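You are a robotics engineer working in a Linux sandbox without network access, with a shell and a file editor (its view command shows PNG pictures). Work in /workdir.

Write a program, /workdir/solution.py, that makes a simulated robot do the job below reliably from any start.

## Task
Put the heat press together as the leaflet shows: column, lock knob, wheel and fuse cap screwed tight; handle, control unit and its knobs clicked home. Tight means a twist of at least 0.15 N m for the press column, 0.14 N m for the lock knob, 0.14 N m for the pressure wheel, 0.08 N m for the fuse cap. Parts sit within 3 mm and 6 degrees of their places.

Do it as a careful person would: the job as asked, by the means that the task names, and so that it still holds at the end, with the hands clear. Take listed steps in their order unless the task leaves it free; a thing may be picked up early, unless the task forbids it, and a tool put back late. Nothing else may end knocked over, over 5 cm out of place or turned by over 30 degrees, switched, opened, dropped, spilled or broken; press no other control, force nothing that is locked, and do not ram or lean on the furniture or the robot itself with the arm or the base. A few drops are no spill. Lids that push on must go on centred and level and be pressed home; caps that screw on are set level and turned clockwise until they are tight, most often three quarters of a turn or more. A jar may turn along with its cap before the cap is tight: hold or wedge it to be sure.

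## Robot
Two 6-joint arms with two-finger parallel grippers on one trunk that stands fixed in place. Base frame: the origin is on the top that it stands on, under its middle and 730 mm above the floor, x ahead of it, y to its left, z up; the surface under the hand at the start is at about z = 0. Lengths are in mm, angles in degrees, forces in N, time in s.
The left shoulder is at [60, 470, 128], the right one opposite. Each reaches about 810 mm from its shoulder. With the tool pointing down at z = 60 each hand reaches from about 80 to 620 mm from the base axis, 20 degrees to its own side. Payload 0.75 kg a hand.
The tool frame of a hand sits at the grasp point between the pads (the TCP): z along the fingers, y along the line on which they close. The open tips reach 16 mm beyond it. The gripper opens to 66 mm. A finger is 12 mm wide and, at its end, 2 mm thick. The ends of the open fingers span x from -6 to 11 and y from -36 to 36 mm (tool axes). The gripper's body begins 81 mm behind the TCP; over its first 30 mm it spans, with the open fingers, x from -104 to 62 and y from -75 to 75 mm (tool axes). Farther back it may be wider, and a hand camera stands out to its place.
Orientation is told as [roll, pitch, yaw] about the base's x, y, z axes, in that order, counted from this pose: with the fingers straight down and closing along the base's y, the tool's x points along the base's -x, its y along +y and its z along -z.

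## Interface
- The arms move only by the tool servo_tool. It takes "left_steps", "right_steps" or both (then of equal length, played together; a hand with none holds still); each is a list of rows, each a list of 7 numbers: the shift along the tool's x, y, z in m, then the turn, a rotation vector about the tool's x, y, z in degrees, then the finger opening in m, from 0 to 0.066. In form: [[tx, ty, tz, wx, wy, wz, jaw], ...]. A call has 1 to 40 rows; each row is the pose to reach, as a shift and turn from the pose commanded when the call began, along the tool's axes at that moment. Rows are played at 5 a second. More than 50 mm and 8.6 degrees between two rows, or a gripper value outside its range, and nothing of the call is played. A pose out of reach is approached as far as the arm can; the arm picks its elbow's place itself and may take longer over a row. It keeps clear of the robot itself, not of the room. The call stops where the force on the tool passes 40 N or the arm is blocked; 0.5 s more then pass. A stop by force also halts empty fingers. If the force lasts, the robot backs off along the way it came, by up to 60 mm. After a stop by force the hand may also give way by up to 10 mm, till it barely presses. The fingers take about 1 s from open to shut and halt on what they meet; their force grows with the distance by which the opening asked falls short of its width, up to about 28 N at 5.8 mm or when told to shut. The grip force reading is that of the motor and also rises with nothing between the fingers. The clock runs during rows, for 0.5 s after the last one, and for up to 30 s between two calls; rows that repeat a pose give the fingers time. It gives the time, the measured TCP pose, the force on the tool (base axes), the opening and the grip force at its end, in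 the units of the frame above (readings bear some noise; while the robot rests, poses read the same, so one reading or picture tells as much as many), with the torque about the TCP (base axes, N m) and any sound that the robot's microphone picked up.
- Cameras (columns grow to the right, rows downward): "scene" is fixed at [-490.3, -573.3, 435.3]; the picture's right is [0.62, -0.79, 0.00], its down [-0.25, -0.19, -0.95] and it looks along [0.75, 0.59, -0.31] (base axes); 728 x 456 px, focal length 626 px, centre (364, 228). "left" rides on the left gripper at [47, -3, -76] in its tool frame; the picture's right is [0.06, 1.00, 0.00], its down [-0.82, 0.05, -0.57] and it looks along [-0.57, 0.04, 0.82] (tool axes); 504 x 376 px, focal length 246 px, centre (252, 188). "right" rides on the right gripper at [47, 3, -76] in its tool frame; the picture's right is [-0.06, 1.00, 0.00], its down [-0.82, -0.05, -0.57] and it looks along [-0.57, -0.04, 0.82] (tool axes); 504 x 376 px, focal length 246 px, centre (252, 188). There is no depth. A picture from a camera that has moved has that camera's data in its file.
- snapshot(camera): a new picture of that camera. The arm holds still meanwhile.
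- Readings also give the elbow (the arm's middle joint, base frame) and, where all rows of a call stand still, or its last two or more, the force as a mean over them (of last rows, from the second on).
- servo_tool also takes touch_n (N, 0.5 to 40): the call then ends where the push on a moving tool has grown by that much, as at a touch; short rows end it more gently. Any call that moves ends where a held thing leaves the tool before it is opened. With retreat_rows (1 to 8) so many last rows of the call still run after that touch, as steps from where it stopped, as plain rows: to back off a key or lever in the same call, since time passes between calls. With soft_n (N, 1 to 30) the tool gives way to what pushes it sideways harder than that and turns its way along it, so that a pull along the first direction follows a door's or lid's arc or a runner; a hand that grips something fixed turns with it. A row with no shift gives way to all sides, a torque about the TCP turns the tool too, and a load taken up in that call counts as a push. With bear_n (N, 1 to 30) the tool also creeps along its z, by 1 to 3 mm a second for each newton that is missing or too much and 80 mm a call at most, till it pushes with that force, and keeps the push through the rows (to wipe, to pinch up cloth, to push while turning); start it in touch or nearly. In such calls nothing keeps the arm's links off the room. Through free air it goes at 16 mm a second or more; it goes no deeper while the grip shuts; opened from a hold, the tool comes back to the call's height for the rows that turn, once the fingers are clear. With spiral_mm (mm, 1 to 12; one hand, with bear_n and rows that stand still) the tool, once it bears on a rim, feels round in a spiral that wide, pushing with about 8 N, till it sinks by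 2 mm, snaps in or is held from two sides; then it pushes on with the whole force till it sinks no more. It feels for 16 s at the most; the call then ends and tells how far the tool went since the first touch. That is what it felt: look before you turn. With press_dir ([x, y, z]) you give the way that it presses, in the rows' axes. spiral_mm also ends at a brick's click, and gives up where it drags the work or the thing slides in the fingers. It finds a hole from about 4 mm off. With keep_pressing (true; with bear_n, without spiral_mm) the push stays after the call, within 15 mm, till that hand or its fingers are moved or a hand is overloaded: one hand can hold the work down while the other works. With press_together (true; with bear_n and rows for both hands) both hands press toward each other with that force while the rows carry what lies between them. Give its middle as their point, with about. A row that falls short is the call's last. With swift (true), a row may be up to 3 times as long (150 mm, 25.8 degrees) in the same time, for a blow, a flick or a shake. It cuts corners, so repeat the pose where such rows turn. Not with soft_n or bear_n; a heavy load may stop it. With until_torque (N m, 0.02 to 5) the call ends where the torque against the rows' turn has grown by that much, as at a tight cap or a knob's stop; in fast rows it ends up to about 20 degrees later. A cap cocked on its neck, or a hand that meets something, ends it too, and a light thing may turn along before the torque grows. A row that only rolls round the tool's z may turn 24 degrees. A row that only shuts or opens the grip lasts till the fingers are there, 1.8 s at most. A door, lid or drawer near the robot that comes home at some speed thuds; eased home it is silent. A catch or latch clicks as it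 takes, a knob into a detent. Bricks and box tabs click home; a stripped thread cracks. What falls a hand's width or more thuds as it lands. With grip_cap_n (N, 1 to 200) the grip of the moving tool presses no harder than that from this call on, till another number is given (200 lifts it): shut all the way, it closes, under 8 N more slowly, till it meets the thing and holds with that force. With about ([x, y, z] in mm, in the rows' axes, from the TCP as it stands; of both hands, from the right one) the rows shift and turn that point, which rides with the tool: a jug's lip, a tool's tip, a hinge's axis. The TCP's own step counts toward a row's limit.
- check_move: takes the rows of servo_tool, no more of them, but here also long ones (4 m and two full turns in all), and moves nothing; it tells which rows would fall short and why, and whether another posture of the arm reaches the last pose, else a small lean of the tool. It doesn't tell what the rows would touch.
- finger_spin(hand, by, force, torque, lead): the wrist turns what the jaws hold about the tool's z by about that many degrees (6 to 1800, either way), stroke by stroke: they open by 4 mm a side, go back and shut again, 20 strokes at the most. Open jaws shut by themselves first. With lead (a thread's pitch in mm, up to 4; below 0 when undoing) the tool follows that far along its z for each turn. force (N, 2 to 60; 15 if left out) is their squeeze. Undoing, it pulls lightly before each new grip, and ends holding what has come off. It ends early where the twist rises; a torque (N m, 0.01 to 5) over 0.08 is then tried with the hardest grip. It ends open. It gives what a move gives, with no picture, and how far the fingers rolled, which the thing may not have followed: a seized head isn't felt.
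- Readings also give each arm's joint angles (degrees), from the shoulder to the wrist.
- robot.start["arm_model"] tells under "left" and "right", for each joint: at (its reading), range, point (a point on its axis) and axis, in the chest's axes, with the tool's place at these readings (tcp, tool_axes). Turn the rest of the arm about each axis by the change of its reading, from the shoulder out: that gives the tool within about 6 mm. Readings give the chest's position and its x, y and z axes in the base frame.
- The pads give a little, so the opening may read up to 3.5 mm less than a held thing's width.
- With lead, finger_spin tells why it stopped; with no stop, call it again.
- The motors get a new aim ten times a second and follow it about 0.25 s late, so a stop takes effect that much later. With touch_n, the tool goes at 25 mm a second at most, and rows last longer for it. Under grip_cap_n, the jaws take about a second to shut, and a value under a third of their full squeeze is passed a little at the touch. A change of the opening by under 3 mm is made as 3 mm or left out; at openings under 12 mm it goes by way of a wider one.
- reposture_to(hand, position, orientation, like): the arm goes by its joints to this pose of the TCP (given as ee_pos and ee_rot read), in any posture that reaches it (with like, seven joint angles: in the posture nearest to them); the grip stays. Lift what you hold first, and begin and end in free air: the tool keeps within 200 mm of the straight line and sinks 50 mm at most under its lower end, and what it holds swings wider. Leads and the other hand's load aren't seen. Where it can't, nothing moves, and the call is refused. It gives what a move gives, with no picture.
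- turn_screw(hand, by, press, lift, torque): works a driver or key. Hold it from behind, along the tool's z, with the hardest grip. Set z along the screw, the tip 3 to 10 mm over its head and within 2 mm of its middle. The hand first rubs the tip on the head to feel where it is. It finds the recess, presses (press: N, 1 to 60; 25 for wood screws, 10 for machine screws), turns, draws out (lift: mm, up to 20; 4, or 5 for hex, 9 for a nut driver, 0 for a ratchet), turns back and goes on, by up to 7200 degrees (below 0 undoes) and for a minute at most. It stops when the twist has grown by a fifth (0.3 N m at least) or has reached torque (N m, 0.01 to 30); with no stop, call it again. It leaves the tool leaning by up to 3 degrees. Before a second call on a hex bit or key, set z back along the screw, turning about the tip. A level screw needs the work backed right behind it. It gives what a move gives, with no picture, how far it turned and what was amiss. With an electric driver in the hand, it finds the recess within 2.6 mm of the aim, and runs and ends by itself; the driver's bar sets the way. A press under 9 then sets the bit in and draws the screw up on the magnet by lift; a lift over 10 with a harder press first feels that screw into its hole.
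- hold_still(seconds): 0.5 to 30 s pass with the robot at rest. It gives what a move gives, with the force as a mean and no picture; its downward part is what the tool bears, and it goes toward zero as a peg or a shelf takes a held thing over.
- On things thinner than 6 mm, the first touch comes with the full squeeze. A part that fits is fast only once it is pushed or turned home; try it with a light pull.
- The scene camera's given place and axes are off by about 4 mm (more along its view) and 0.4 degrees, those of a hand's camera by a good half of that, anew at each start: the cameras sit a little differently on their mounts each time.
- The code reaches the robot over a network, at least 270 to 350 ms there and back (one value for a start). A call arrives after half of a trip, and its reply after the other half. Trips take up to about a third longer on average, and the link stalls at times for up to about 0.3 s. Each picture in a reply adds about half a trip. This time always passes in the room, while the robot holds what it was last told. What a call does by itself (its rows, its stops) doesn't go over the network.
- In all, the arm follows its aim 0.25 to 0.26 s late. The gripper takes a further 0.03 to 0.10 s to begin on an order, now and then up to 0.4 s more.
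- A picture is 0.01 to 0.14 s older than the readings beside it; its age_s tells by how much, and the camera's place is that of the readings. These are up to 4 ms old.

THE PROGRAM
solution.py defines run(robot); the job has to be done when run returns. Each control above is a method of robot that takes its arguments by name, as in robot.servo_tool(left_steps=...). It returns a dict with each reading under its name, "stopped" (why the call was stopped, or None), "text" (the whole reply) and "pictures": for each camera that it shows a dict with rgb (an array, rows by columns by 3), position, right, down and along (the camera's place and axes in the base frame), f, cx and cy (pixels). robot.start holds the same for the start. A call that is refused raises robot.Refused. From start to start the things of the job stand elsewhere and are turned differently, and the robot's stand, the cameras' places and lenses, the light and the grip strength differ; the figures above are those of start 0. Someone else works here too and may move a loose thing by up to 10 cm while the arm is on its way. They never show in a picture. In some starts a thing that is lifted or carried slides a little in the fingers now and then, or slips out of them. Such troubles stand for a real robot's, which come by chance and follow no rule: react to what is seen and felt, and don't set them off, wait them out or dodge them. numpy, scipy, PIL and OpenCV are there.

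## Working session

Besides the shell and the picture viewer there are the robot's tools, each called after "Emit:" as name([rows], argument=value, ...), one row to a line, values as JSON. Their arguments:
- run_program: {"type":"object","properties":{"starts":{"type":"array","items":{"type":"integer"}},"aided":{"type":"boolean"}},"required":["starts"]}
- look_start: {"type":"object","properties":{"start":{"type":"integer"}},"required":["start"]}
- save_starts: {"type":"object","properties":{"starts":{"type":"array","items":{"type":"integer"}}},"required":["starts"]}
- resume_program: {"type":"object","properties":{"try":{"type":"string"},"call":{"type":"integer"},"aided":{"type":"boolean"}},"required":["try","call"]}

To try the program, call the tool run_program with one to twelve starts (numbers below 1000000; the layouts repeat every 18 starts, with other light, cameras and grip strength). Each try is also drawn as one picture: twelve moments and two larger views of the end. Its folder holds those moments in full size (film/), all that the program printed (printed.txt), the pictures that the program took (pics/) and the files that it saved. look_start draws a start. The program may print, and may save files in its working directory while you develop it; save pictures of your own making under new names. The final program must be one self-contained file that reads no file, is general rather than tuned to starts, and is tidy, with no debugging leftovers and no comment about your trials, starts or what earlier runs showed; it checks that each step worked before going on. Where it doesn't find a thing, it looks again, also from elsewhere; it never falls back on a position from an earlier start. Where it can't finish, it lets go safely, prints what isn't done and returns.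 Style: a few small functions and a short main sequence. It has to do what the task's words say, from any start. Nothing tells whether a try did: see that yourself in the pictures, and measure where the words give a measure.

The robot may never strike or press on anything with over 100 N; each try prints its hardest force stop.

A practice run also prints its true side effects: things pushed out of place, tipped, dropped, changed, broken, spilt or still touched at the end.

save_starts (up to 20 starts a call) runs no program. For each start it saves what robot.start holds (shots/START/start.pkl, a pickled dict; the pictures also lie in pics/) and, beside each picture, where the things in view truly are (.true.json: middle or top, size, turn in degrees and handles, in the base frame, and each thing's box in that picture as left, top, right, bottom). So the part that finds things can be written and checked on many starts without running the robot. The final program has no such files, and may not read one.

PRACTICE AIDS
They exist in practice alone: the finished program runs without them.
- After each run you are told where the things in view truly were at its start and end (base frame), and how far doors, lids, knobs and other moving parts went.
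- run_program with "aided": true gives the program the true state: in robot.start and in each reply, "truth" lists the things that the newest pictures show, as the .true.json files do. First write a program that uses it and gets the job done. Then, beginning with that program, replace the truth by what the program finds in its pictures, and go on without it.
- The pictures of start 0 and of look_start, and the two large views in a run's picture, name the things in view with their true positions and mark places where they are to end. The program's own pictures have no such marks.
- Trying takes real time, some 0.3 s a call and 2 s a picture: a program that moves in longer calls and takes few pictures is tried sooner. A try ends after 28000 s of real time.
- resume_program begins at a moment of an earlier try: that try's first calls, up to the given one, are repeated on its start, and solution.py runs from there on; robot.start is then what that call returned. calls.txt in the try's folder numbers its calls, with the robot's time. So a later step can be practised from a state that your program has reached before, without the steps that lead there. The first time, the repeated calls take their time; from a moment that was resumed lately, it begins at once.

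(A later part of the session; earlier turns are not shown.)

Emit:
run_program(starts=[114,100,102,103,104,105,118,119,120,121], aided=false)

```text
start 114: the program ran to its end; ended at 2499 s after 1147 calls; force stops 1, the hardest at 40 N; side effects: none; picture: runs/057_start114/film.png
truly, at the start (base frame, mm): heat press base middle [330.0, 112.0, 25.0], turned -96.0 degrees; lower platen middle [265.0, 425.0, 15.0], turned 15.0 degrees; silicone pad middle [320.0, 335.0, 11.0], turned -4.0 degrees; heater head middle [400.0, 442.0, 54.0], turned -90.0 degrees; press arm middle [475.0, 417.0, 18.0], turned 0.0 degrees; fuse middle [385.0, -285.0, 21.0], turned -90.0 degrees; press column middle [465.0, 298.0, 73.0], turned -90.0 degrees; lock knob middle [52.0, -92.0, 12.0], turned -155.0 degrees; pressure wheel middle [264.0, -93.0, 17.0], turned 34.0 degrees; handle rod middle [460.0, -285.0, 48.0], turned -90.0 degrees; handle grip middle [124.0, -290.0, 13.0], turned -98.0 degrees; control unit middle [425.0, -125.0, 34.0], turned -90.0 degrees; heat knob middle [331.0, -108.0, 13.0], turned 50.0 degrees; time knob middle [369.0, -180.0, 13.0], turned -19.0 degrees; control tray middle [350.0, -200.0, 13.0], turned -90.0 degrees; platen tray middle [350.0, 390.0, 10.0], turned -90.0 degrees
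truly, at the end (base frame, mm): heat press base middle [330.0, 112.0, 25.0], turned -96.0 degrees; lower platen middle [290.0, 157.0, 50.0], turned -96.0 degrees; silicone pad middle [290.0, 156.0, 62.0], turned -96.0 degrees; heater head middle [290.0, 156.0, 117.0], turned -96.0 degrees; coil spring middle [290.0, 156.0, 111.0], turned 117.0 degrees; spacer tube middle [399.0, 145.0, 85.0], turned 68.0 degrees; press arm middle [344.0, 150.0, 137.0], turned -96.0 degrees; lock knob middle [399.0, 145.0, 162.0], turned -20.0 degrees; pressure wheel middle [289.0, 156.0, 162.0], turned 70.0 degrees; handle rod middle [344.0, 150.0, 175.0], turned -170.0 degrees; handle grip middle [344.0, 150.0, 220.0], turned -111.0 degrees; control unit middle [312.0, 36.0, 42.0], turned -96.0 degrees; heat knob middle [276.0, 40.0, 68.0], turned -2.0 degrees; time knob middle [314.0, 36.0, 68.0], turned 4.0 degrees; fuse cap middle [349.0, 32.0, 66.0], turned -133.0 degrees; platen tray middle [350.0, 390.0, 10.0], turned -90.0 degrees

start 100: the program ran to its end; ended at 3123 s after 1678 calls; force stops 1, the hardest at 40 N; side effects: none; picture: runs/057_start100/film.png
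truly, at the start (base frame, mm): heat press base middle [366.0, 57.0, 25.0], turned 99.0 degrees; lower platen middle [232.0, 392.0, 15.0], turned -90.0 degrees; silicone pad middle [315.0, 392.0, 11.0], turned -90.0 degrees; heater head middle [400.0, 392.0, 54.0], turned -90.0 degrees; coil spring middle [313.0, 309.0, 18.0], turned 6.0 degrees; spacer tube middle [284.0, 248.0, 45.0], turned 10.0 degrees; press arm middle [475.0, 367.0, 18.0], turned 0.0 degrees; fuse middle [376.0, -327.0, 21.0], turned -90.0 degrees; press column middle [465.0, 248.0, 73.0], turned -90.0 degrees; lock knob middle [80.0, -140.0, 12.0], turned -31.0 degrees; pressure wheel middle [235.0, -129.0, 17.0], turned 107.0 degrees; handle rod middle [451.0, -327.0, 48.0], turned -90.0 degrees; handle grip middle [219.0, -244.0, 18.0], turned 8.0 degrees; control unit middle [415.0, -167.0, 34.0], turned -90.0 degrees; heat knob middle [305.0, -163.0, 13.0], turned -90.0 degrees; time knob middle [235.0, -416.0, 8.0], turned -163.0 degrees
truly, at the end (base frame, mm): heat press base middle [366.0, 57.0, 25.0], turned 99.0 degrees; lower platen middle [417.0, 25.0, 50.0], turned 100.0 degrees; silicone pad middle [416.0, 25.0, 62.0], turned 100.0 degrees; heater head middle [416.0, 25.0, 117.0], turned 98.0 degrees; coil spring middle [417.0, 24.0, 111.0], turned -14.0 degrees; spacer tube middle [308.0, 8.0, 85.0], turned 3.0 degrees; press arm middle [362.0, 16.0, 137.0], turned 99.0 degrees; press column middle [308.0, 8.0, 99.0], turned -128.0 degrees; lock knob middle [308.0, 8.0, 162.0], turned -68.0 degrees; pressure wheel middle [416.0, 25.0, 162.0], turned 145.0 degrees; handle rod middle [362.0, 16.0, 175.0], turned -51.0 degrees; handle grip middle [362.0, 16.0, 220.0],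 turned 171.0 degrees; control unit middle [364.0, 136.0, 42.0], turned 99.0 degrees; heat knob middle [400.0, 141.0, 68.0], turned -51.0 degrees; time knob middle [362.0, 136.0, 68.0], turned -87.0 degrees; fuse cap middle [326.0, 130.0, 66.0], turned -58.0 degrees

start 102: the program ran to its end; ended at 2462 s after 1112 calls; force stops 1, the hardest at 40 N; side effects: none; picture: runs/057_start102/film.png
truly, at the start (base frame, mm): heat press base middle [299.0, 4.0, 25.0], turned 165.0 degrees; lower platen middle [232.0, 342.0, 15.0], turned -90.0 degrees; silicone pad middle [315.0, 342.0, 11.0], turned -90.0 degrees; heater head middle [400.0, 342.0, 54.0], turned -90.0 degrees; coil spring middle [112.0, 215.0, 13.0], turned 47.0 degrees; spacer tube middle [303.0, 214.0, 45.0], turned 42.0 degrees; press arm middle [475.0, 317.0, 18.0], turned 0.0 degrees; fuse middle [385.0, -385.0, 21.0], turned -90.0 degrees; press column middle [465.0, 198.0, 73.0], turned -90.0 degrees; lock knob middle [228.0, -263.0, 17.0], turned -113.0 degrees; pressure wheel middle [28.0, -268.0, 12.0], turned -76.0 degrees; handle grip middle [238.0, -366.0, 18.0], turned 132.0 degrees; control unit middle [425.0, -225.0, 34.0], turned -90.0 degrees; heat knob middle [315.0, -220.0, 13.0], turned -90.0 degrees; time knob middle [365.0, -345.0, 13.0], turned 63.0 degrees; fuse cap middle [339.0, -284.0, 12.0], turned 1.0 degrees
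truly, at the end (base frame, mm): heat press base middle [299.0, 4.0, 25.0], turned 165.0 degrees; lower platen middle [349.0, 37.0, 50.0], turned -14.0 degrees; silicone pad middle [349.0, 36.0, 62.0], turned -14.0 degrees; heater head middle [350.0, 37.0, 117.0], turned 165.0 degrees; coil spring middle [350.0, 36.0, 111.0], turned 63.0 degrees; spacer tube middle [322.0, -69.0, 85.0], turned 40.0 degrees; press arm middle [336.0, -17.0, 137.0], turned 165.0 degrees; lock knob middle [321.0, -70.0, 162.0], turned -111.0 degrees; pressure wheel middle [350.0, 37.0, 162.0], turned 103.0 degrees; handle rod middle [336.0, -17.0, 175.0], turned -44.0 degrees; handle grip middle [336.0, -16.0, 220.0], turned -139.0 degrees; control unit middle [227.0, 33.0, 42.0], turned 165.0 degrees; heat knob middle [236.0, 68.0, 68.0], turned -60.0 degrees; time knob middle [226.0, 32.0, 68.0], turned 49.0 degrees; fuse cap middle [217.0, -3.0, 66.0], turned 33.0 degrees; control tray middle [350.0, -300.0, 13.0], turned -90.0 degrees

start 103: the program ran to its end; ended at 2932 s after 1421 calls; force stops 5, the hardest at 40 N; side effects: none; picture: runs/057_start103/film.png
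truly, at the start (base frame, mm): heat press base middle [348.0, 66.0, 25.0], turned -8.0 degrees; lower platen middle [227.0, 407.0, 15.0], turned -91.0 degrees; silicone pad middle [310.0, 406.0, 11.0], turned -91.0 degrees; heater head middle [395.0, 404.0, 54.0], turned -91.0 degrees; coil spring middle [48.0, 232.0, 13.0], turned 5.0 degrees; spacer tube middle [317.0, 312.0, 45.0], turned -168.0 degrees; press arm middle [470.0, 377.0, 18.0], turned -1.0 degrees; fuse middle [385.0, -335.0, 21.0], turned -90.0 degrees; press column middle [457.0, 259.0, 73.0], turned -91.0 degrees; lock knob middle [59.0, -129.0, 12.0], turned -115.0 degrees; pressure wheel middle [83.0, -280.0, 12.0], turned -80.0 degrees; handle rod middle [460.0, -335.0, 48.0], turned -90.0 degrees; handle grip middle [255.0, -177.0, 18.0], turned -145.0 degrees; control unit middle [425.0, -175.0, 34.0], turned -90.0 degrees; heat knob middle [322.0, -150.0, 13.0], turned 5.0 degrees; time knob middle [334.0, -295.0, 13.0], turned 119.0 degrees
truly, at the end (base frame, mm): heat press base middle [348.0, 66.0, 25.0], turned -8.0 degrees; lower platen middle [302.0, 27.0, 50.0], turned -7.0 degrees; silicone pad middle [301.0, 27.0, 62.0], turned -8.0 degrees; heater head middle [303.0, 26.0, 117.0], turned 172.0 degrees; coil spring middle [303.0, 25.0, 111.0], turned -122.0 degrees; spacer tube middle [318.0, 136.0, 85.0], turned -115.0 degrees; press arm middle [310.0, 81.0, 137.0], turned -8.0 degrees; lock knob middle [318.0, 136.0, 162.0], turned 134.0 degrees; pressure wheel middle [303.0, 26.0, 162.0], turned 138.0 degrees; handle rod middle [310.0, 81.0, 175.0], turned -36.0 degrees; handle grip middle [310.0, 80.0, 220.0], turned -104.0 degrees; control unit middle [424.0, 45.0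, 42.0], turned -8.0 degrees; heat knob middle [419.0, 9.0, 68.0], turned 32.0 degrees; time knob middle [424.0, 47.0, 68.0], turned -12.0 degrees; fuse cap middle [429.0, 82.0, 66.0], turned -112.0 degrees; platen tray middle [344.0, 353.0, 10.0], turned -91.0 degrees

start 104: the program ran to its end; ended at 2693 s after 1167 calls; force stops 2, the hardest at 43 N; side effects: none; picture: runs/057_start104/film.png
truly, at the start (base frame, mm): heat press base middle [327.0, 22.0, 25.0], turned 3.0 degrees; lower platen middle [232.0, 392.0, 15.0], turned -90.0 degrees; silicone pad middle [317.0, 381.0, 11.0], turned 96.0 degrees; heater head middle [400.0, 392.0, 54.0], turned -90.0 degrees; coil spring middle [261.0, 227.0, 18.0], turned -74.0 degrees; spacer tube middle [173.0, 203.0, 40.0], turned 45.0 degrees; press arm middle [475.0, 367.0, 18.0], turned 0.0 degrees; fuse middle [385.0, -335.0, 21.0], turned -90.0 degrees; press column middle [465.0, 248.0, 73.0], turned -90.0 degrees; lock knob middle [163.0, -132.0, 12.0], turned -176.0 degrees; pressure wheel middle [245.0, -251.0, 17.0], turned 89.0 degrees; handle rod middle [460.0, -335.0, 48.0], turned -90.0 degrees; handle grip middle [47.0, -214.0, 13.0], turned -14.0 degrees; control unit middle [425.0, -175.0, 34.0], turned -90.0 degrees; heat knob middle [305.0, -137.0, 13.0], turned 96.0 degrees; time knob middle [458.0, -419.0, 8.0], turned -126.0 degrees
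truly, at the end (base frame, mm): heat press base middle [327.0, 22.0, 25.0], turned 3.0 degrees; lower platen middle [290.0, -25.0, 50.0], turned 4.0 degrees; silicone pad middle [290.0, -25.0, 62.0], turned -176.0 degrees; heater head middle [290.0, -25.0, 117.0], turned -177.0 degrees; coil spring middle [289.0, -25.0, 111.0], turned 140.0 degrees; spacer tube middle [284.0, 85.0, 85.0], turned 48.0 degrees; press arm middle [287.0, 30.0, 137.0], turned 3.0 degrees; pressure wheel middle [290.0, -25.0, 162.0], turned 91.0 degrees; handle rod middle [287.0, 29.0, 175.0], turned -41.0 degrees; handle grip middle [287.0, 29.0, 220.0], turned -116.0 degrees; control unit middle [406.0, 16.0, 42.0], turned 3.0 degrees; heat knob middle [408.0, -20.0, 68.0], turned -124.0 degrees; time knob middle [406.0, 18.0, 68.0], turned 138.0 degrees; fuse cap middle [404.0, 54.0, 66.0], turned 14.0 degrees; platen tray middle [350.0, 340.0, 10.0], turned -90.0 degrees; control tray middle [350.0, -250.0, 13.0], turned -90.0 degrees

start 105: the program ran to its end; ended at 2798 s after 1325 calls; force stops 1, the hardest at 40 N; side effects: none; picture: runs/057_start105/film.png
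truly, at the start (base frame, mm): heat press base middle [351.0, -70.0, 25.0], turned -86.0 degrees; lower platen middle [28.0, 206.0, 10.0], turned 65.0 degrees; silicone pad middle [315.0, 292.0, 11.0], turned -90.0 degrees; heater head middle [400.0, 292.0, 54.0], turned -90.0 degrees; coil spring middle [237.0, 319.0, 18.0], turned 13.0 degrees; spacer tube middle [298.0, 174.0, 45.0], turned -33.0 degrees; press arm middle [475.0, 267.0, 18.0], turned 0.0 degrees; fuse middle [385.0, -435.0, 21.0], turned -90.0 degrees; press column middle [465.0, 148.0, 73.0], turned -90.0 degrees; lock knob middle [124.0, -329.0, 12.0], turned 179.0 degrees; pressure wheel middle [12.0, -336.0, 12.0], turned 101.0 degrees; handle rod middle [460.0, -435.0, 48.0], turned -90.0 degrees; handle grip middle [69.0, -224.0, 13.0], turned -168.0 degrees; control unit middle [425.0, -275.0, 34.0], turned -90.0 degrees; heat knob middle [315.0, -270.0, 13.0], turned -90.0 degrees; fuse cap middle [350.0, -403.0, 12.0], turned -101.0 degrees
truly, at the end (base frame, mm): heat press base middle [351.0, -70.0, 25.0], turned -86.0 degrees; lower platen middle [303.0, -33.0, 50.0], turned 94.0 degrees; silicone pad middle [303.0, -33.0, 62.0], turned -86.0 degrees; heater head middle [303.0, -34.0, 117.0], turned -86.0 degrees; coil spring middle [304.0, -35.0, 111.0], turned -13.0 degrees; spacer tube middle [413.0, -26.0, 85.0], turned -59.0 degrees; press arm middle [358.0, -30.0, 137.0], turned -86.0 degrees; press column middle [413.0, -26.0, 99.0], turned -101.0 degrees; lock knob middle [413.0, -26.0, 162.0], turned -20.0 degrees; pressure wheel middle [303.0, -34.0, 162.0], turned -135.0 degrees; handle rod middle [358.0, -30.0, 175.0], turned -40.0 degrees; handle grip middle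 [357.0, -30.0, 220.0], turned -140.0 degrees; control unit middle [347.0, -149.0, 42.0], turned -86.0 degrees; heat knob middle [311.0, -151.0, 68.0], turned -131.0 degrees; time knob middle [349.0, -149.0, 68.0], turned 87.0 degrees; fuse cap middle [384.0, -146.0, 66.0], turned -98.0 degrees

start 118: the program ran to its end; ended at 1299 s after 685 calls; force stops 0; side effects: none; picture: runs/057_start118/film.png
truly, at the start (base frame, mm): heat press base middle [366.0, 57.0, 25.0], turned 99.0 degrees; lower platen middle [232.0, 392.0, 15.0], turned -90.0 degrees; silicone pad middle [315.0, 392.0, 11.0], turned -90.0 degrees; heater head middle [400.0, 392.0, 54.0], turned -90.0 degrees; coil spring middle [313.0, 309.0, 18.0], turned 6.0 degrees; spacer tube middle [284.0, 248.0, 45.0], turned 10.0 degrees; press arm middle [475.0, 367.0, 18.0], turned 0.0 degrees; fuse middle [376.0, -327.0, 21.0], turned -90.0 degrees; press column middle [465.0, 248.0, 73.0], turned -90.0 degrees; lock knob middle [80.0, -140.0, 12.0], turned -31.0 degrees; pressure wheel middle [235.0, -129.0, 17.0], turned 107.0 degrees; handle rod middle [451.0, -327.0, 48.0], turned -90.0 degrees; control unit middle [415.0, -167.0, 34.0], turned -90.0 degrees; heat knob middle [305.0, -163.0, 13.0], turned -90.0 degrees; fuse cap middle [302.0, -322.0, 12.0], turned 128.0 degrees; platen tray middle [350.0, 340.0, 10.0], turned -90.0 degrees
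truly, at the end (base frame, mm): heat press base middle [366.0, 57.0, 25.0], turned 99.0 degrees; lower platen middle [417.0, 24.0, 50.0], turned 99.0 degrees; silicone pad middle [420.0, 184.0, 22.0], turned -177.0 degrees; heater head middle [400.0, 389.0, 54.0], turned -90.0 degrees; coil spring middle [314.0, 306.0, 18.0], turned 6.0 degrees; spacer tube middle [308.0, 7.0, 85.0], turned 4.0 degrees; press arm middle [475.0, 364.0, 18.0], turned 0.0 degrees; fuse middle [376.0, -327.0, 21.0], turned -90.0 degrees; press column middle [308.0, 7.0, 99.0], turned -127.0 degrees; lock knob middle [80.0, -140.0, 12.0], turned -31.0 degrees; pressure wheel middle [235.0, -129.0, 17.0], turned 107.0 degrees; handle rod middle [451.0, -327.0, 48.0], turned -90.0 degrees; handle grip middle [219.0, -244.0, 18.0], turned 8.0 degrees; control unit middle [415.0, -167.0, 34.0], turned -90.0 degrees; heat knob middle [305.0, -163.0, 13.0], turned -90.0 degrees; time knob middle [235.0, -416.0, 8.0], turned -163.0 degrees
Gave up: the fingers missed the silicone pad. Not fitted: silicone pad, heater head, coil spring, press arm, pressure wheel, lock knob, handle rod, handle grip, control unit, fuse, time knob, heat knob, fuse cap.

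start 119: the program ran to its end; ended at 2805 s after 1450 calls; force stops 1, the hardest at 42 N; side effects: none; picture: runs/057_start119/film.png
truly, at the start (base frame, mm): heat press base middle [357.0, 31.0, 25.0], turned 6.0 degrees; lower platen middle [219.0, 404.0, 15.0], turned -91.0 degrees; silicone pad middle [302.0, 403.0, 11.0], turned -91.0 degrees; heater head middle [373.0, 354.0, 54.0], turned -99.0 degrees; coil spring middle [230.0, 306.0, 18.0], turned 12.0 degrees; spacer tube middle [211.0, 249.0, 45.0], turned -15.0 degrees; press arm middle [461.0, 375.0, 18.0], turned -1.0 degrees; fuse middle [385.0, -335.0, 21.0], turned -90.0 degrees; press column middle [449.0, 256.0, 73.0], turned -91.0 degrees; lock knob middle [101.0, -138.0, 12.0], turned -175.0 degrees; pressure wheel middle [111.0, -332.0, 12.0], turned -168.0 degrees; handle grip middle [262.0, -166.0, 18.0], turned -139.0 degrees; control unit middle [425.0, -175.0, 34.0], turned -90.0 degrees; heat knob middle [342.0, -136.0, 13.0], turned 152.0 degrees; fuse cap middle [375.0, -270.0, 12.0], turned -145.0 degrees; control tray middle [350.0, -250.0, 13.0], turned -90.0 degrees
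truly, at the end (base frame, mm): heat press base middle [357.0, 31.0, 25.0], turned 6.0 degrees; lower platen middle [322.0, -18.0, 50.0], turned -173.0 degrees; silicone pad middle [323.0, -18.0, 62.0], turned 8.0 degrees; heater head middle [322.0, -19.0, 117.0], turned -173.0 degrees; coil spring middle [322.0, -20.0, 111.0], turned -162.0 degrees; spacer tube middle [310.0, 91.0, 85.0], turned -9.0 degrees; press arm middle [316.0, 36.0, 137.0], turned 6.0 degrees; lock knob middle [310.0, 91.0, 162.0], turned 25.0 degrees; pressure wheel middle [322.0, -19.0, 162.0], turned 36.0 degrees; handle rod middle [316.0, 36.0, 175.0], turned -55.0 degrees; handle grip middle [316.0, 36.0, 220.0], turned -32.0 degrees; control unit middle [436.0, 29.0, 42.0], turned 6.0 degrees; heat knob middle [440.0, -6.0, 68.0], turned -63.0 degrees; time knob middle [436.0, 31.0, 68.0], turned 24.0 degrees; fuse cap middle [432.0, 67.0, 66.0], turned 84.0 degrees; platen tray middle [336.0, 350.0, 10.0], turned -91.0 degrees

start 120: the program ran to its end; ended at 2759 s after 1332 calls; force stops 1, the hardest at 40 N; side effects: none; picture: runs/057_start120/film.png
truly, at the start (base frame, mm): heat press base middle [299.0, 4.0, 25.0], turned 165.0 degrees; lower platen middle [232.0, 342.0, 15.0], turned -90.0 degrees; silicone pad middle [315.0, 342.0, 11.0], turned -90.0 degrees; heater head middle [400.0, 342.0, 54.0], turned -90.0 degrees; coil spring middle [112.0, 215.0, 13.0], turned 47.0 degrees; spacer tube middle [303.0, 214.0, 45.0], turned 42.0 degrees; press arm middle [475.0, 317.0, 18.0], turned 0.0 degrees; fuse middle [385.0, -385.0, 21.0], turned -90.0 degrees; press column middle [465.0, 198.0, 73.0], turned -90.0 degrees; lock knob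 middle [228.0, -263.0, 17.0], turned -113.0 degrees; pressure wheel middle [28.0, -268.0, 12.0], turned -76.0 degrees; handle grip middle [238.0, -366.0, 18.0], turned 132.0 degrees; control unit middle [425.0, -225.0, 34.0], turned -90.0 degrees; heat knob middle [315.0, -220.0, 13.0], turned -90.0 degrees; time knob middle [365.0, -345.0, 13.0], turned 63.0 degrees; fuse cap middle [339.0, -284.0, 12.0], turned 1.0 degrees
truly, at the end (base frame, mm): heat press base middle [299.0, 4.0, 25.0], turned 165.0 degrees; lower platen middle [350.0, 37.0, 50.0], turned -14.0 degrees; silicone pad middle [350.0, 36.0, 62.0], turned -14.0 degrees; heater head middle [350.0, 36.0, 117.0], turned 165.0 degrees; coil spring middle [350.0, 36.0, 111.0], turned 107.0 degrees; spacer tube middle [321.0, -69.0, 85.0], turned 177.0 degrees; press arm middle [336.0, -17.0, 137.0], turned 165.0 degrees; lock knob middle [321.0, -69.0, 162.0], turned -96.0 degrees; pressure wheel middle [350.0, 36.0, 162.0], turned 105.0 degrees; handle rod middle [336.0, -17.0, 175.0], turned -37.0 degrees; handle grip middle [336.0, -16.0, 220.0], turned -140.0 degrees; control unit middle [227.0, 33.0, 42.0], turned 165.0 degrees; heat knob middle [236.0, 68.0, 68.0], turned -61.0 degrees; time knob middle [226.0, 31.0, 68.0], turned 49.0 degrees; fuse cap middle [217.0, -4.0, 66.0], turned 42.0 degrees; control tray middle [350.0, -300.0, 13.0], turned -90.0 degrees

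start 121: the program ran to its end; ended at 2696 s after 1307 calls; force stops 2, the hardest at 44 N; side effects: none; picture: runs/057_start121/film.png
truly, at the start (base frame, mm): heat press base middle [348.0, 66.0, 25.0], turned -8.0 degrees; lower platen middle [227.0, 407.0, 15.0], turned -91.0 degrees; silicone pad middle [310.0, 406.0, 11.0], turned -91.0 degrees; heater head middle [395.0, 404.0, 54.0], turned -91.0 degrees; spacer tube middle [317.0, 312.0, 45.0], turned -168.0 degrees; press arm middle [470.0, 377.0, 18.0], turned -1.0 degrees; fuse middle [385.0, -335.0, 21.0], turned -90.0 degrees; press column middle [457.0, 259.0, 73.0], turned -91.0 degrees; lock knob middle [59.0, -129.0, 12.0], turned -115.0 degrees; pressure wheel middle [83.0, -280.0, 12.0], turned -80.0 degrees; handle rod middle [460.0, -335.0, 48.0], turned -90.0 degrees; handle grip middle [255.0, -177.0, 18.0], turned -145.0 degrees; control unit middle [425.0, -175.0, 34.0], turned -90.0 degrees; heat knob middle [322.0, -150.0, 13.0], turned 5.0 degrees; time knob middle [334.0, -295.0, 13.0], turned 119.0 degrees; fuse cap middle [313.0, -415.0, 7.0], turned 2.0 degrees
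truly, at the end (base frame, mm): heat press base middle [348.0, 66.0, 25.0], turned -8.0 degrees; lower platen middle [302.0, 27.0, 50.0], turned -8.0 degrees; silicone pad middle [303.0, 27.0, 62.0], turned -8.0 degrees; heater head middle [301.0, 27.0, 117.0], turned 172.0 degrees; coil spring middle [301.0, 26.0, 111.0], turned -3.0 degrees; spacer tube middle [318.0, 135.0, 85.0], turned 170.0 degrees; press arm middle [309.0, 81.0, 137.0], turned -9.0 degrees; lock knob middle [318.0, 136.0, 162.0], turned 124.0 degrees; pressure wheel middle [301.0, 27.0, 162.0], turned 141.0 degrees; handle rod middle [309.0, 81.0, 175.0], turned -33.0 degrees; handle grip middle [309.0, 80.0, 220.0], turned -136.0 degrees; control unit middle [424.0, 45.0, 42.0], turned -8.0 degrees; heat knob middle [419.0, 9.0, 68.0], turned 27.0 degrees; time knob middle [424.0, 47.0, 68.0], turned 141.0 degrees; fuse cap middle [429.0, 82.0, 66.0], turned 177.0 degrees; platen tray middle [344.0, 353.0, 10.0], turned -91.0 degrees
```

View /workdir/runs/057_start118/film.png

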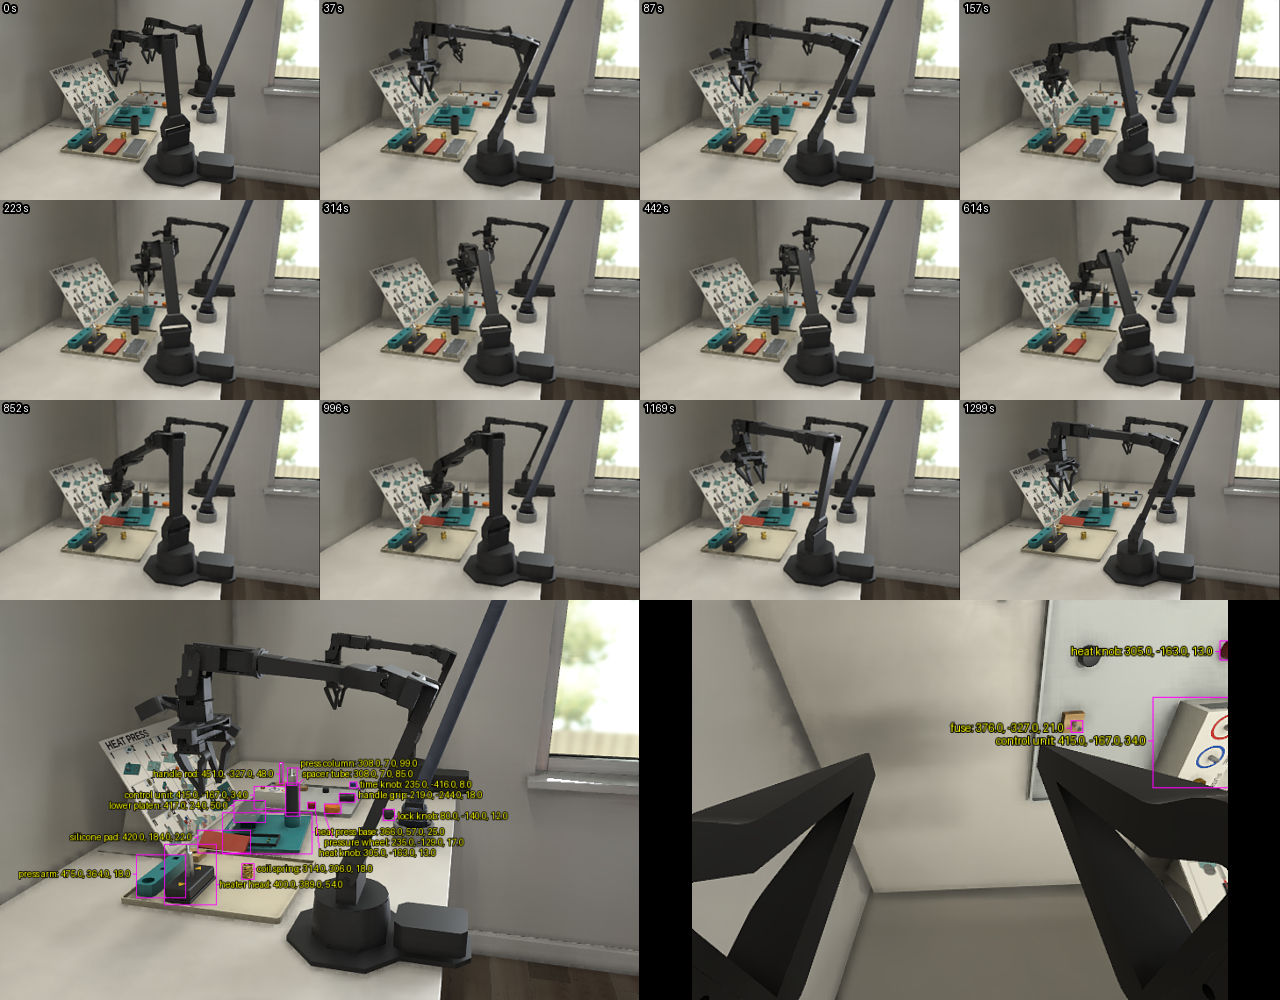

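```bash
cd /workdir; ls runs/057_start118/pics | grep png | wc -l; ls runs/057_start118/pics | grep png | tr '\n' ' '; echo; sed -n 1,5p runs/057_start118/calls.txt; ls dev
```

```text
129
000_left.png 000_right.png 000_scene.png 006_left.png 009_left.png 011_left.png 014_left.png 016_left.png 019_left.png 023_right.png 026_right.png 028_right.png 031_right.png 033_right.png 036_right.png 039_right.png 041_right.png 044_right.png 047_right.png 049_right.png 053_left.png 056_left.png 058_left.png 061_left.png 063_left.png 066_left.png 068_left.png 071_left.png 077_left.png 080_left.png 101_left.png 124_left.png 126_left.png 215_left.png 217_left.png 219_left.png 221_left.png 223_left.png 230_left.png 233_left.png 235_left.png 263_left.png 265_left.png 267_left.png 270_left.png 273_left.png 280_left.png 283_left.png 286_left.png 288_left.png 302_left.png 305_left.png 309_left.png 312_right.png 315_left.png 317_left.png 320_left.png 326_left.png 329_left.png 337_left.png 339_left.png 341_left.png 343_left.png 345_left.png 347_left.png 349_left.png 351_left.png 356_right.png 358_right.png 360_right.png 362_right.png 364_right.png 366_right.png 370_left.png 372_left.png 402_left.png 416_left.png 422_left.png 424_left.png 464_left.png 477_left.png 484_left.png 486_left.png 488_left.png 490_left.png 492_left.png 494_left.png 497_right.png 499_right.png 501_right.png 503_right.png 505_right.png 508_right.png 511_left.png 513_left.png 554_left.png 567_left.png 573_left.png 575_left.png 577_left.png 579_left.png 582_left.png 584_left.png 587_right.png 589_right.png 591_right.png 593_right.png 595_right.png 597_right.png 600_left.png 603_left.png 645_left.png 651_left.png 658_left.png 660_left.png 662_left.png 664_left.png 666_left.png 668_left.png 671_right.png 673_right.png 675_right.png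 677_right.png 679_right.png 681_right.png 685_left.png 687_left.png 726_left.png 734_left.png 
1 1.1 s reposture_to
2 4.8 s servo_tool
3 6.0 s reposture_to
4 8.8 s servo_tool
5 9.2 s snapshot
G.pkl
aid.py
an.py
an2.py
an3.py
at.sh
basefit.py
bench_load.py
bench_see.py
bundle.py
cal.py
closing.py
det.py
det0.py
dimfit.py
dropbench.py
drops.py
dropview.py
e1.py
e10.py
e11.py
e12.py
e13.py
e14.py
e15.py
e16.py
e17.py
e18.py
e19.py
e2.py
e20.py
e21.py
e3.py
e4.py
e5.py
e6.py
e7.py
e8.py
e9.py
ed.py
ex.py
fallbench.py
final.sh
final_v1.py
final_v2.py
final_v3.py
fingerfit.py
fuse.py
fuzz.py
g.sh
gripends.py
gripends2.py
gripends3.py
hooks.py
kin.py
landed.py
lib.py
lib_old.py
locbench.py
misses.py
mk.sh
models.py
mont.py
moved.py
off.py
pecks.py
plantab.py
plays.py
plot.py
pnp.pkl
pnp.py
pushes.py
rect.py
sagfit.py
seg.sh
show.py
sum.sh
tr.sh
truth.py
vis.py
widths.py
zoom.py
```

```bash
cd /workdir; cat dev/mont.py | head -30; P=runs/057_start118/pics; python3 dev/mont.py -c 4 -s .75 $P/{326,329,337,370,372,402,416,422,464,477,554,567}_left.png; sed -n '326,340p;370,422p' runs/057_start118/calls.txt | tr '\n' ';'
```

```text
import sys,glob,numpy as np
from PIL import Image,ImageDraw
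def mont(files,out,cols=3,rot=False,scale=1,crop=None):
    ims=[]
    for f in files:
        im=Image.open(f).convert('RGB')
        if crop: im=im.crop(crop)
        if rot: im=im.rotate(180)
        if scale!=1: im=im.resize((int(im.width*scale),int(im.height*scale)),Image.LANCZOS)
        d=ImageDraw.Draw(im); lab='/'.join([f.split('/')[1][-12:],f.split('/')[-1][:-4]]) if f.count('/')>1 else f
        d.rectangle((0,0,6*len(lab)+4,12),fill=(0,0,0)); d.text((2,0),lab,fill=(255,255,0)); ims.append(im)
    w=max(i.width for i in ims);h=max(i.height for i in ims)
    M=Image.new('RGB',(w*min(cols,len(ims)),h*((len(ims)+cols-1)//cols)))
    for k,i in enumerate(ims): M.paste(i,(w*(k%cols),h*(k//cols)))
    M.save(out)
if __name__=='__main__':
    import argparse
    a=argparse.ArgumentParser();a.add_argument('files',nargs='+');a.add_argument('-o',default='view/m.png');a.add_argument('-c',type=int,default=3);a.add_argument('-r',action='store_true');a.add_argument('-s',type=float,default=1);a.add_argument('--crop',default=None)
    a=a.parse_args(); mont(a.files,a.o,a.c,a.r,a.s,tuple(map(int,a.crop.split(','))) if a.crop else None)
326 770.2 s snapshot;327 772.7 s servo_tool;328 773.0 s snapshot;329 787.4 s check_move;330 787.9 s check_move;331 788.4 s check_move;332 788.8 s check_move;333 789.1 s check_move;334 789.7 s check_move;335 790.3 s check_move;336 790.7 s check_move;337 791.1 s check_move;338 791.5 s check_move;339 792.0 s check_move;340 792.5 s check_move;370 826.2 s servo_tool;371 826.6 s snapshot;372 828.7 s servo_tool;373 830.5 s servo_tool;374 833.0 s servo_tool;375 836.5 s servo_tool;376 840.4 s servo_tool;377 840.7 s snapshot;378 843.2 s servo_tool;379 843.6 s snapshot;380 848.8 s check_move;381 849.4 s check_move;382 849.8 s check_move;383 850.2 s check_move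;384 850.6 s check_move;385 850.9 s check_move;386 851.4 s check_move;387 851.9 s check_move;388 852.4 s check_move;389 853.1 s check_move;390 853.5 s check_move;391 853.9 s check_move;392 854.3 s check_move;393 854.7 s check_move;394 855.2 s check_move;395 855.6 s check_move;396 856.0 s check_move;397 856.4 s check_move;398 856.8 s check_move;399 857.2 s check_move;400 857.6 s check_move;401 858.0 s check_move;402 858.5 s check_move;403 858.8 s check_move;404 859.3 s check_move;405 859.6 s check_move;406 860.0 s check_move;407 860.4 s check_move;408 860.9 s check_move;409 861.2 s check_move;410 861.7 s check_move;411 862.2 s check_move;412 862.5 s check_move;413 863.0 s check_move;414 863.4 s check_move;415 863.8 s check_move;416 864.2 s check_move;417 867.3 s servo_tool;418 867.7 s snapshot;419 869.0 s reposture_to;420 871.2 s servo_tool;421 874.3 s servo_tool;422 876.2 s servo_tool;
```

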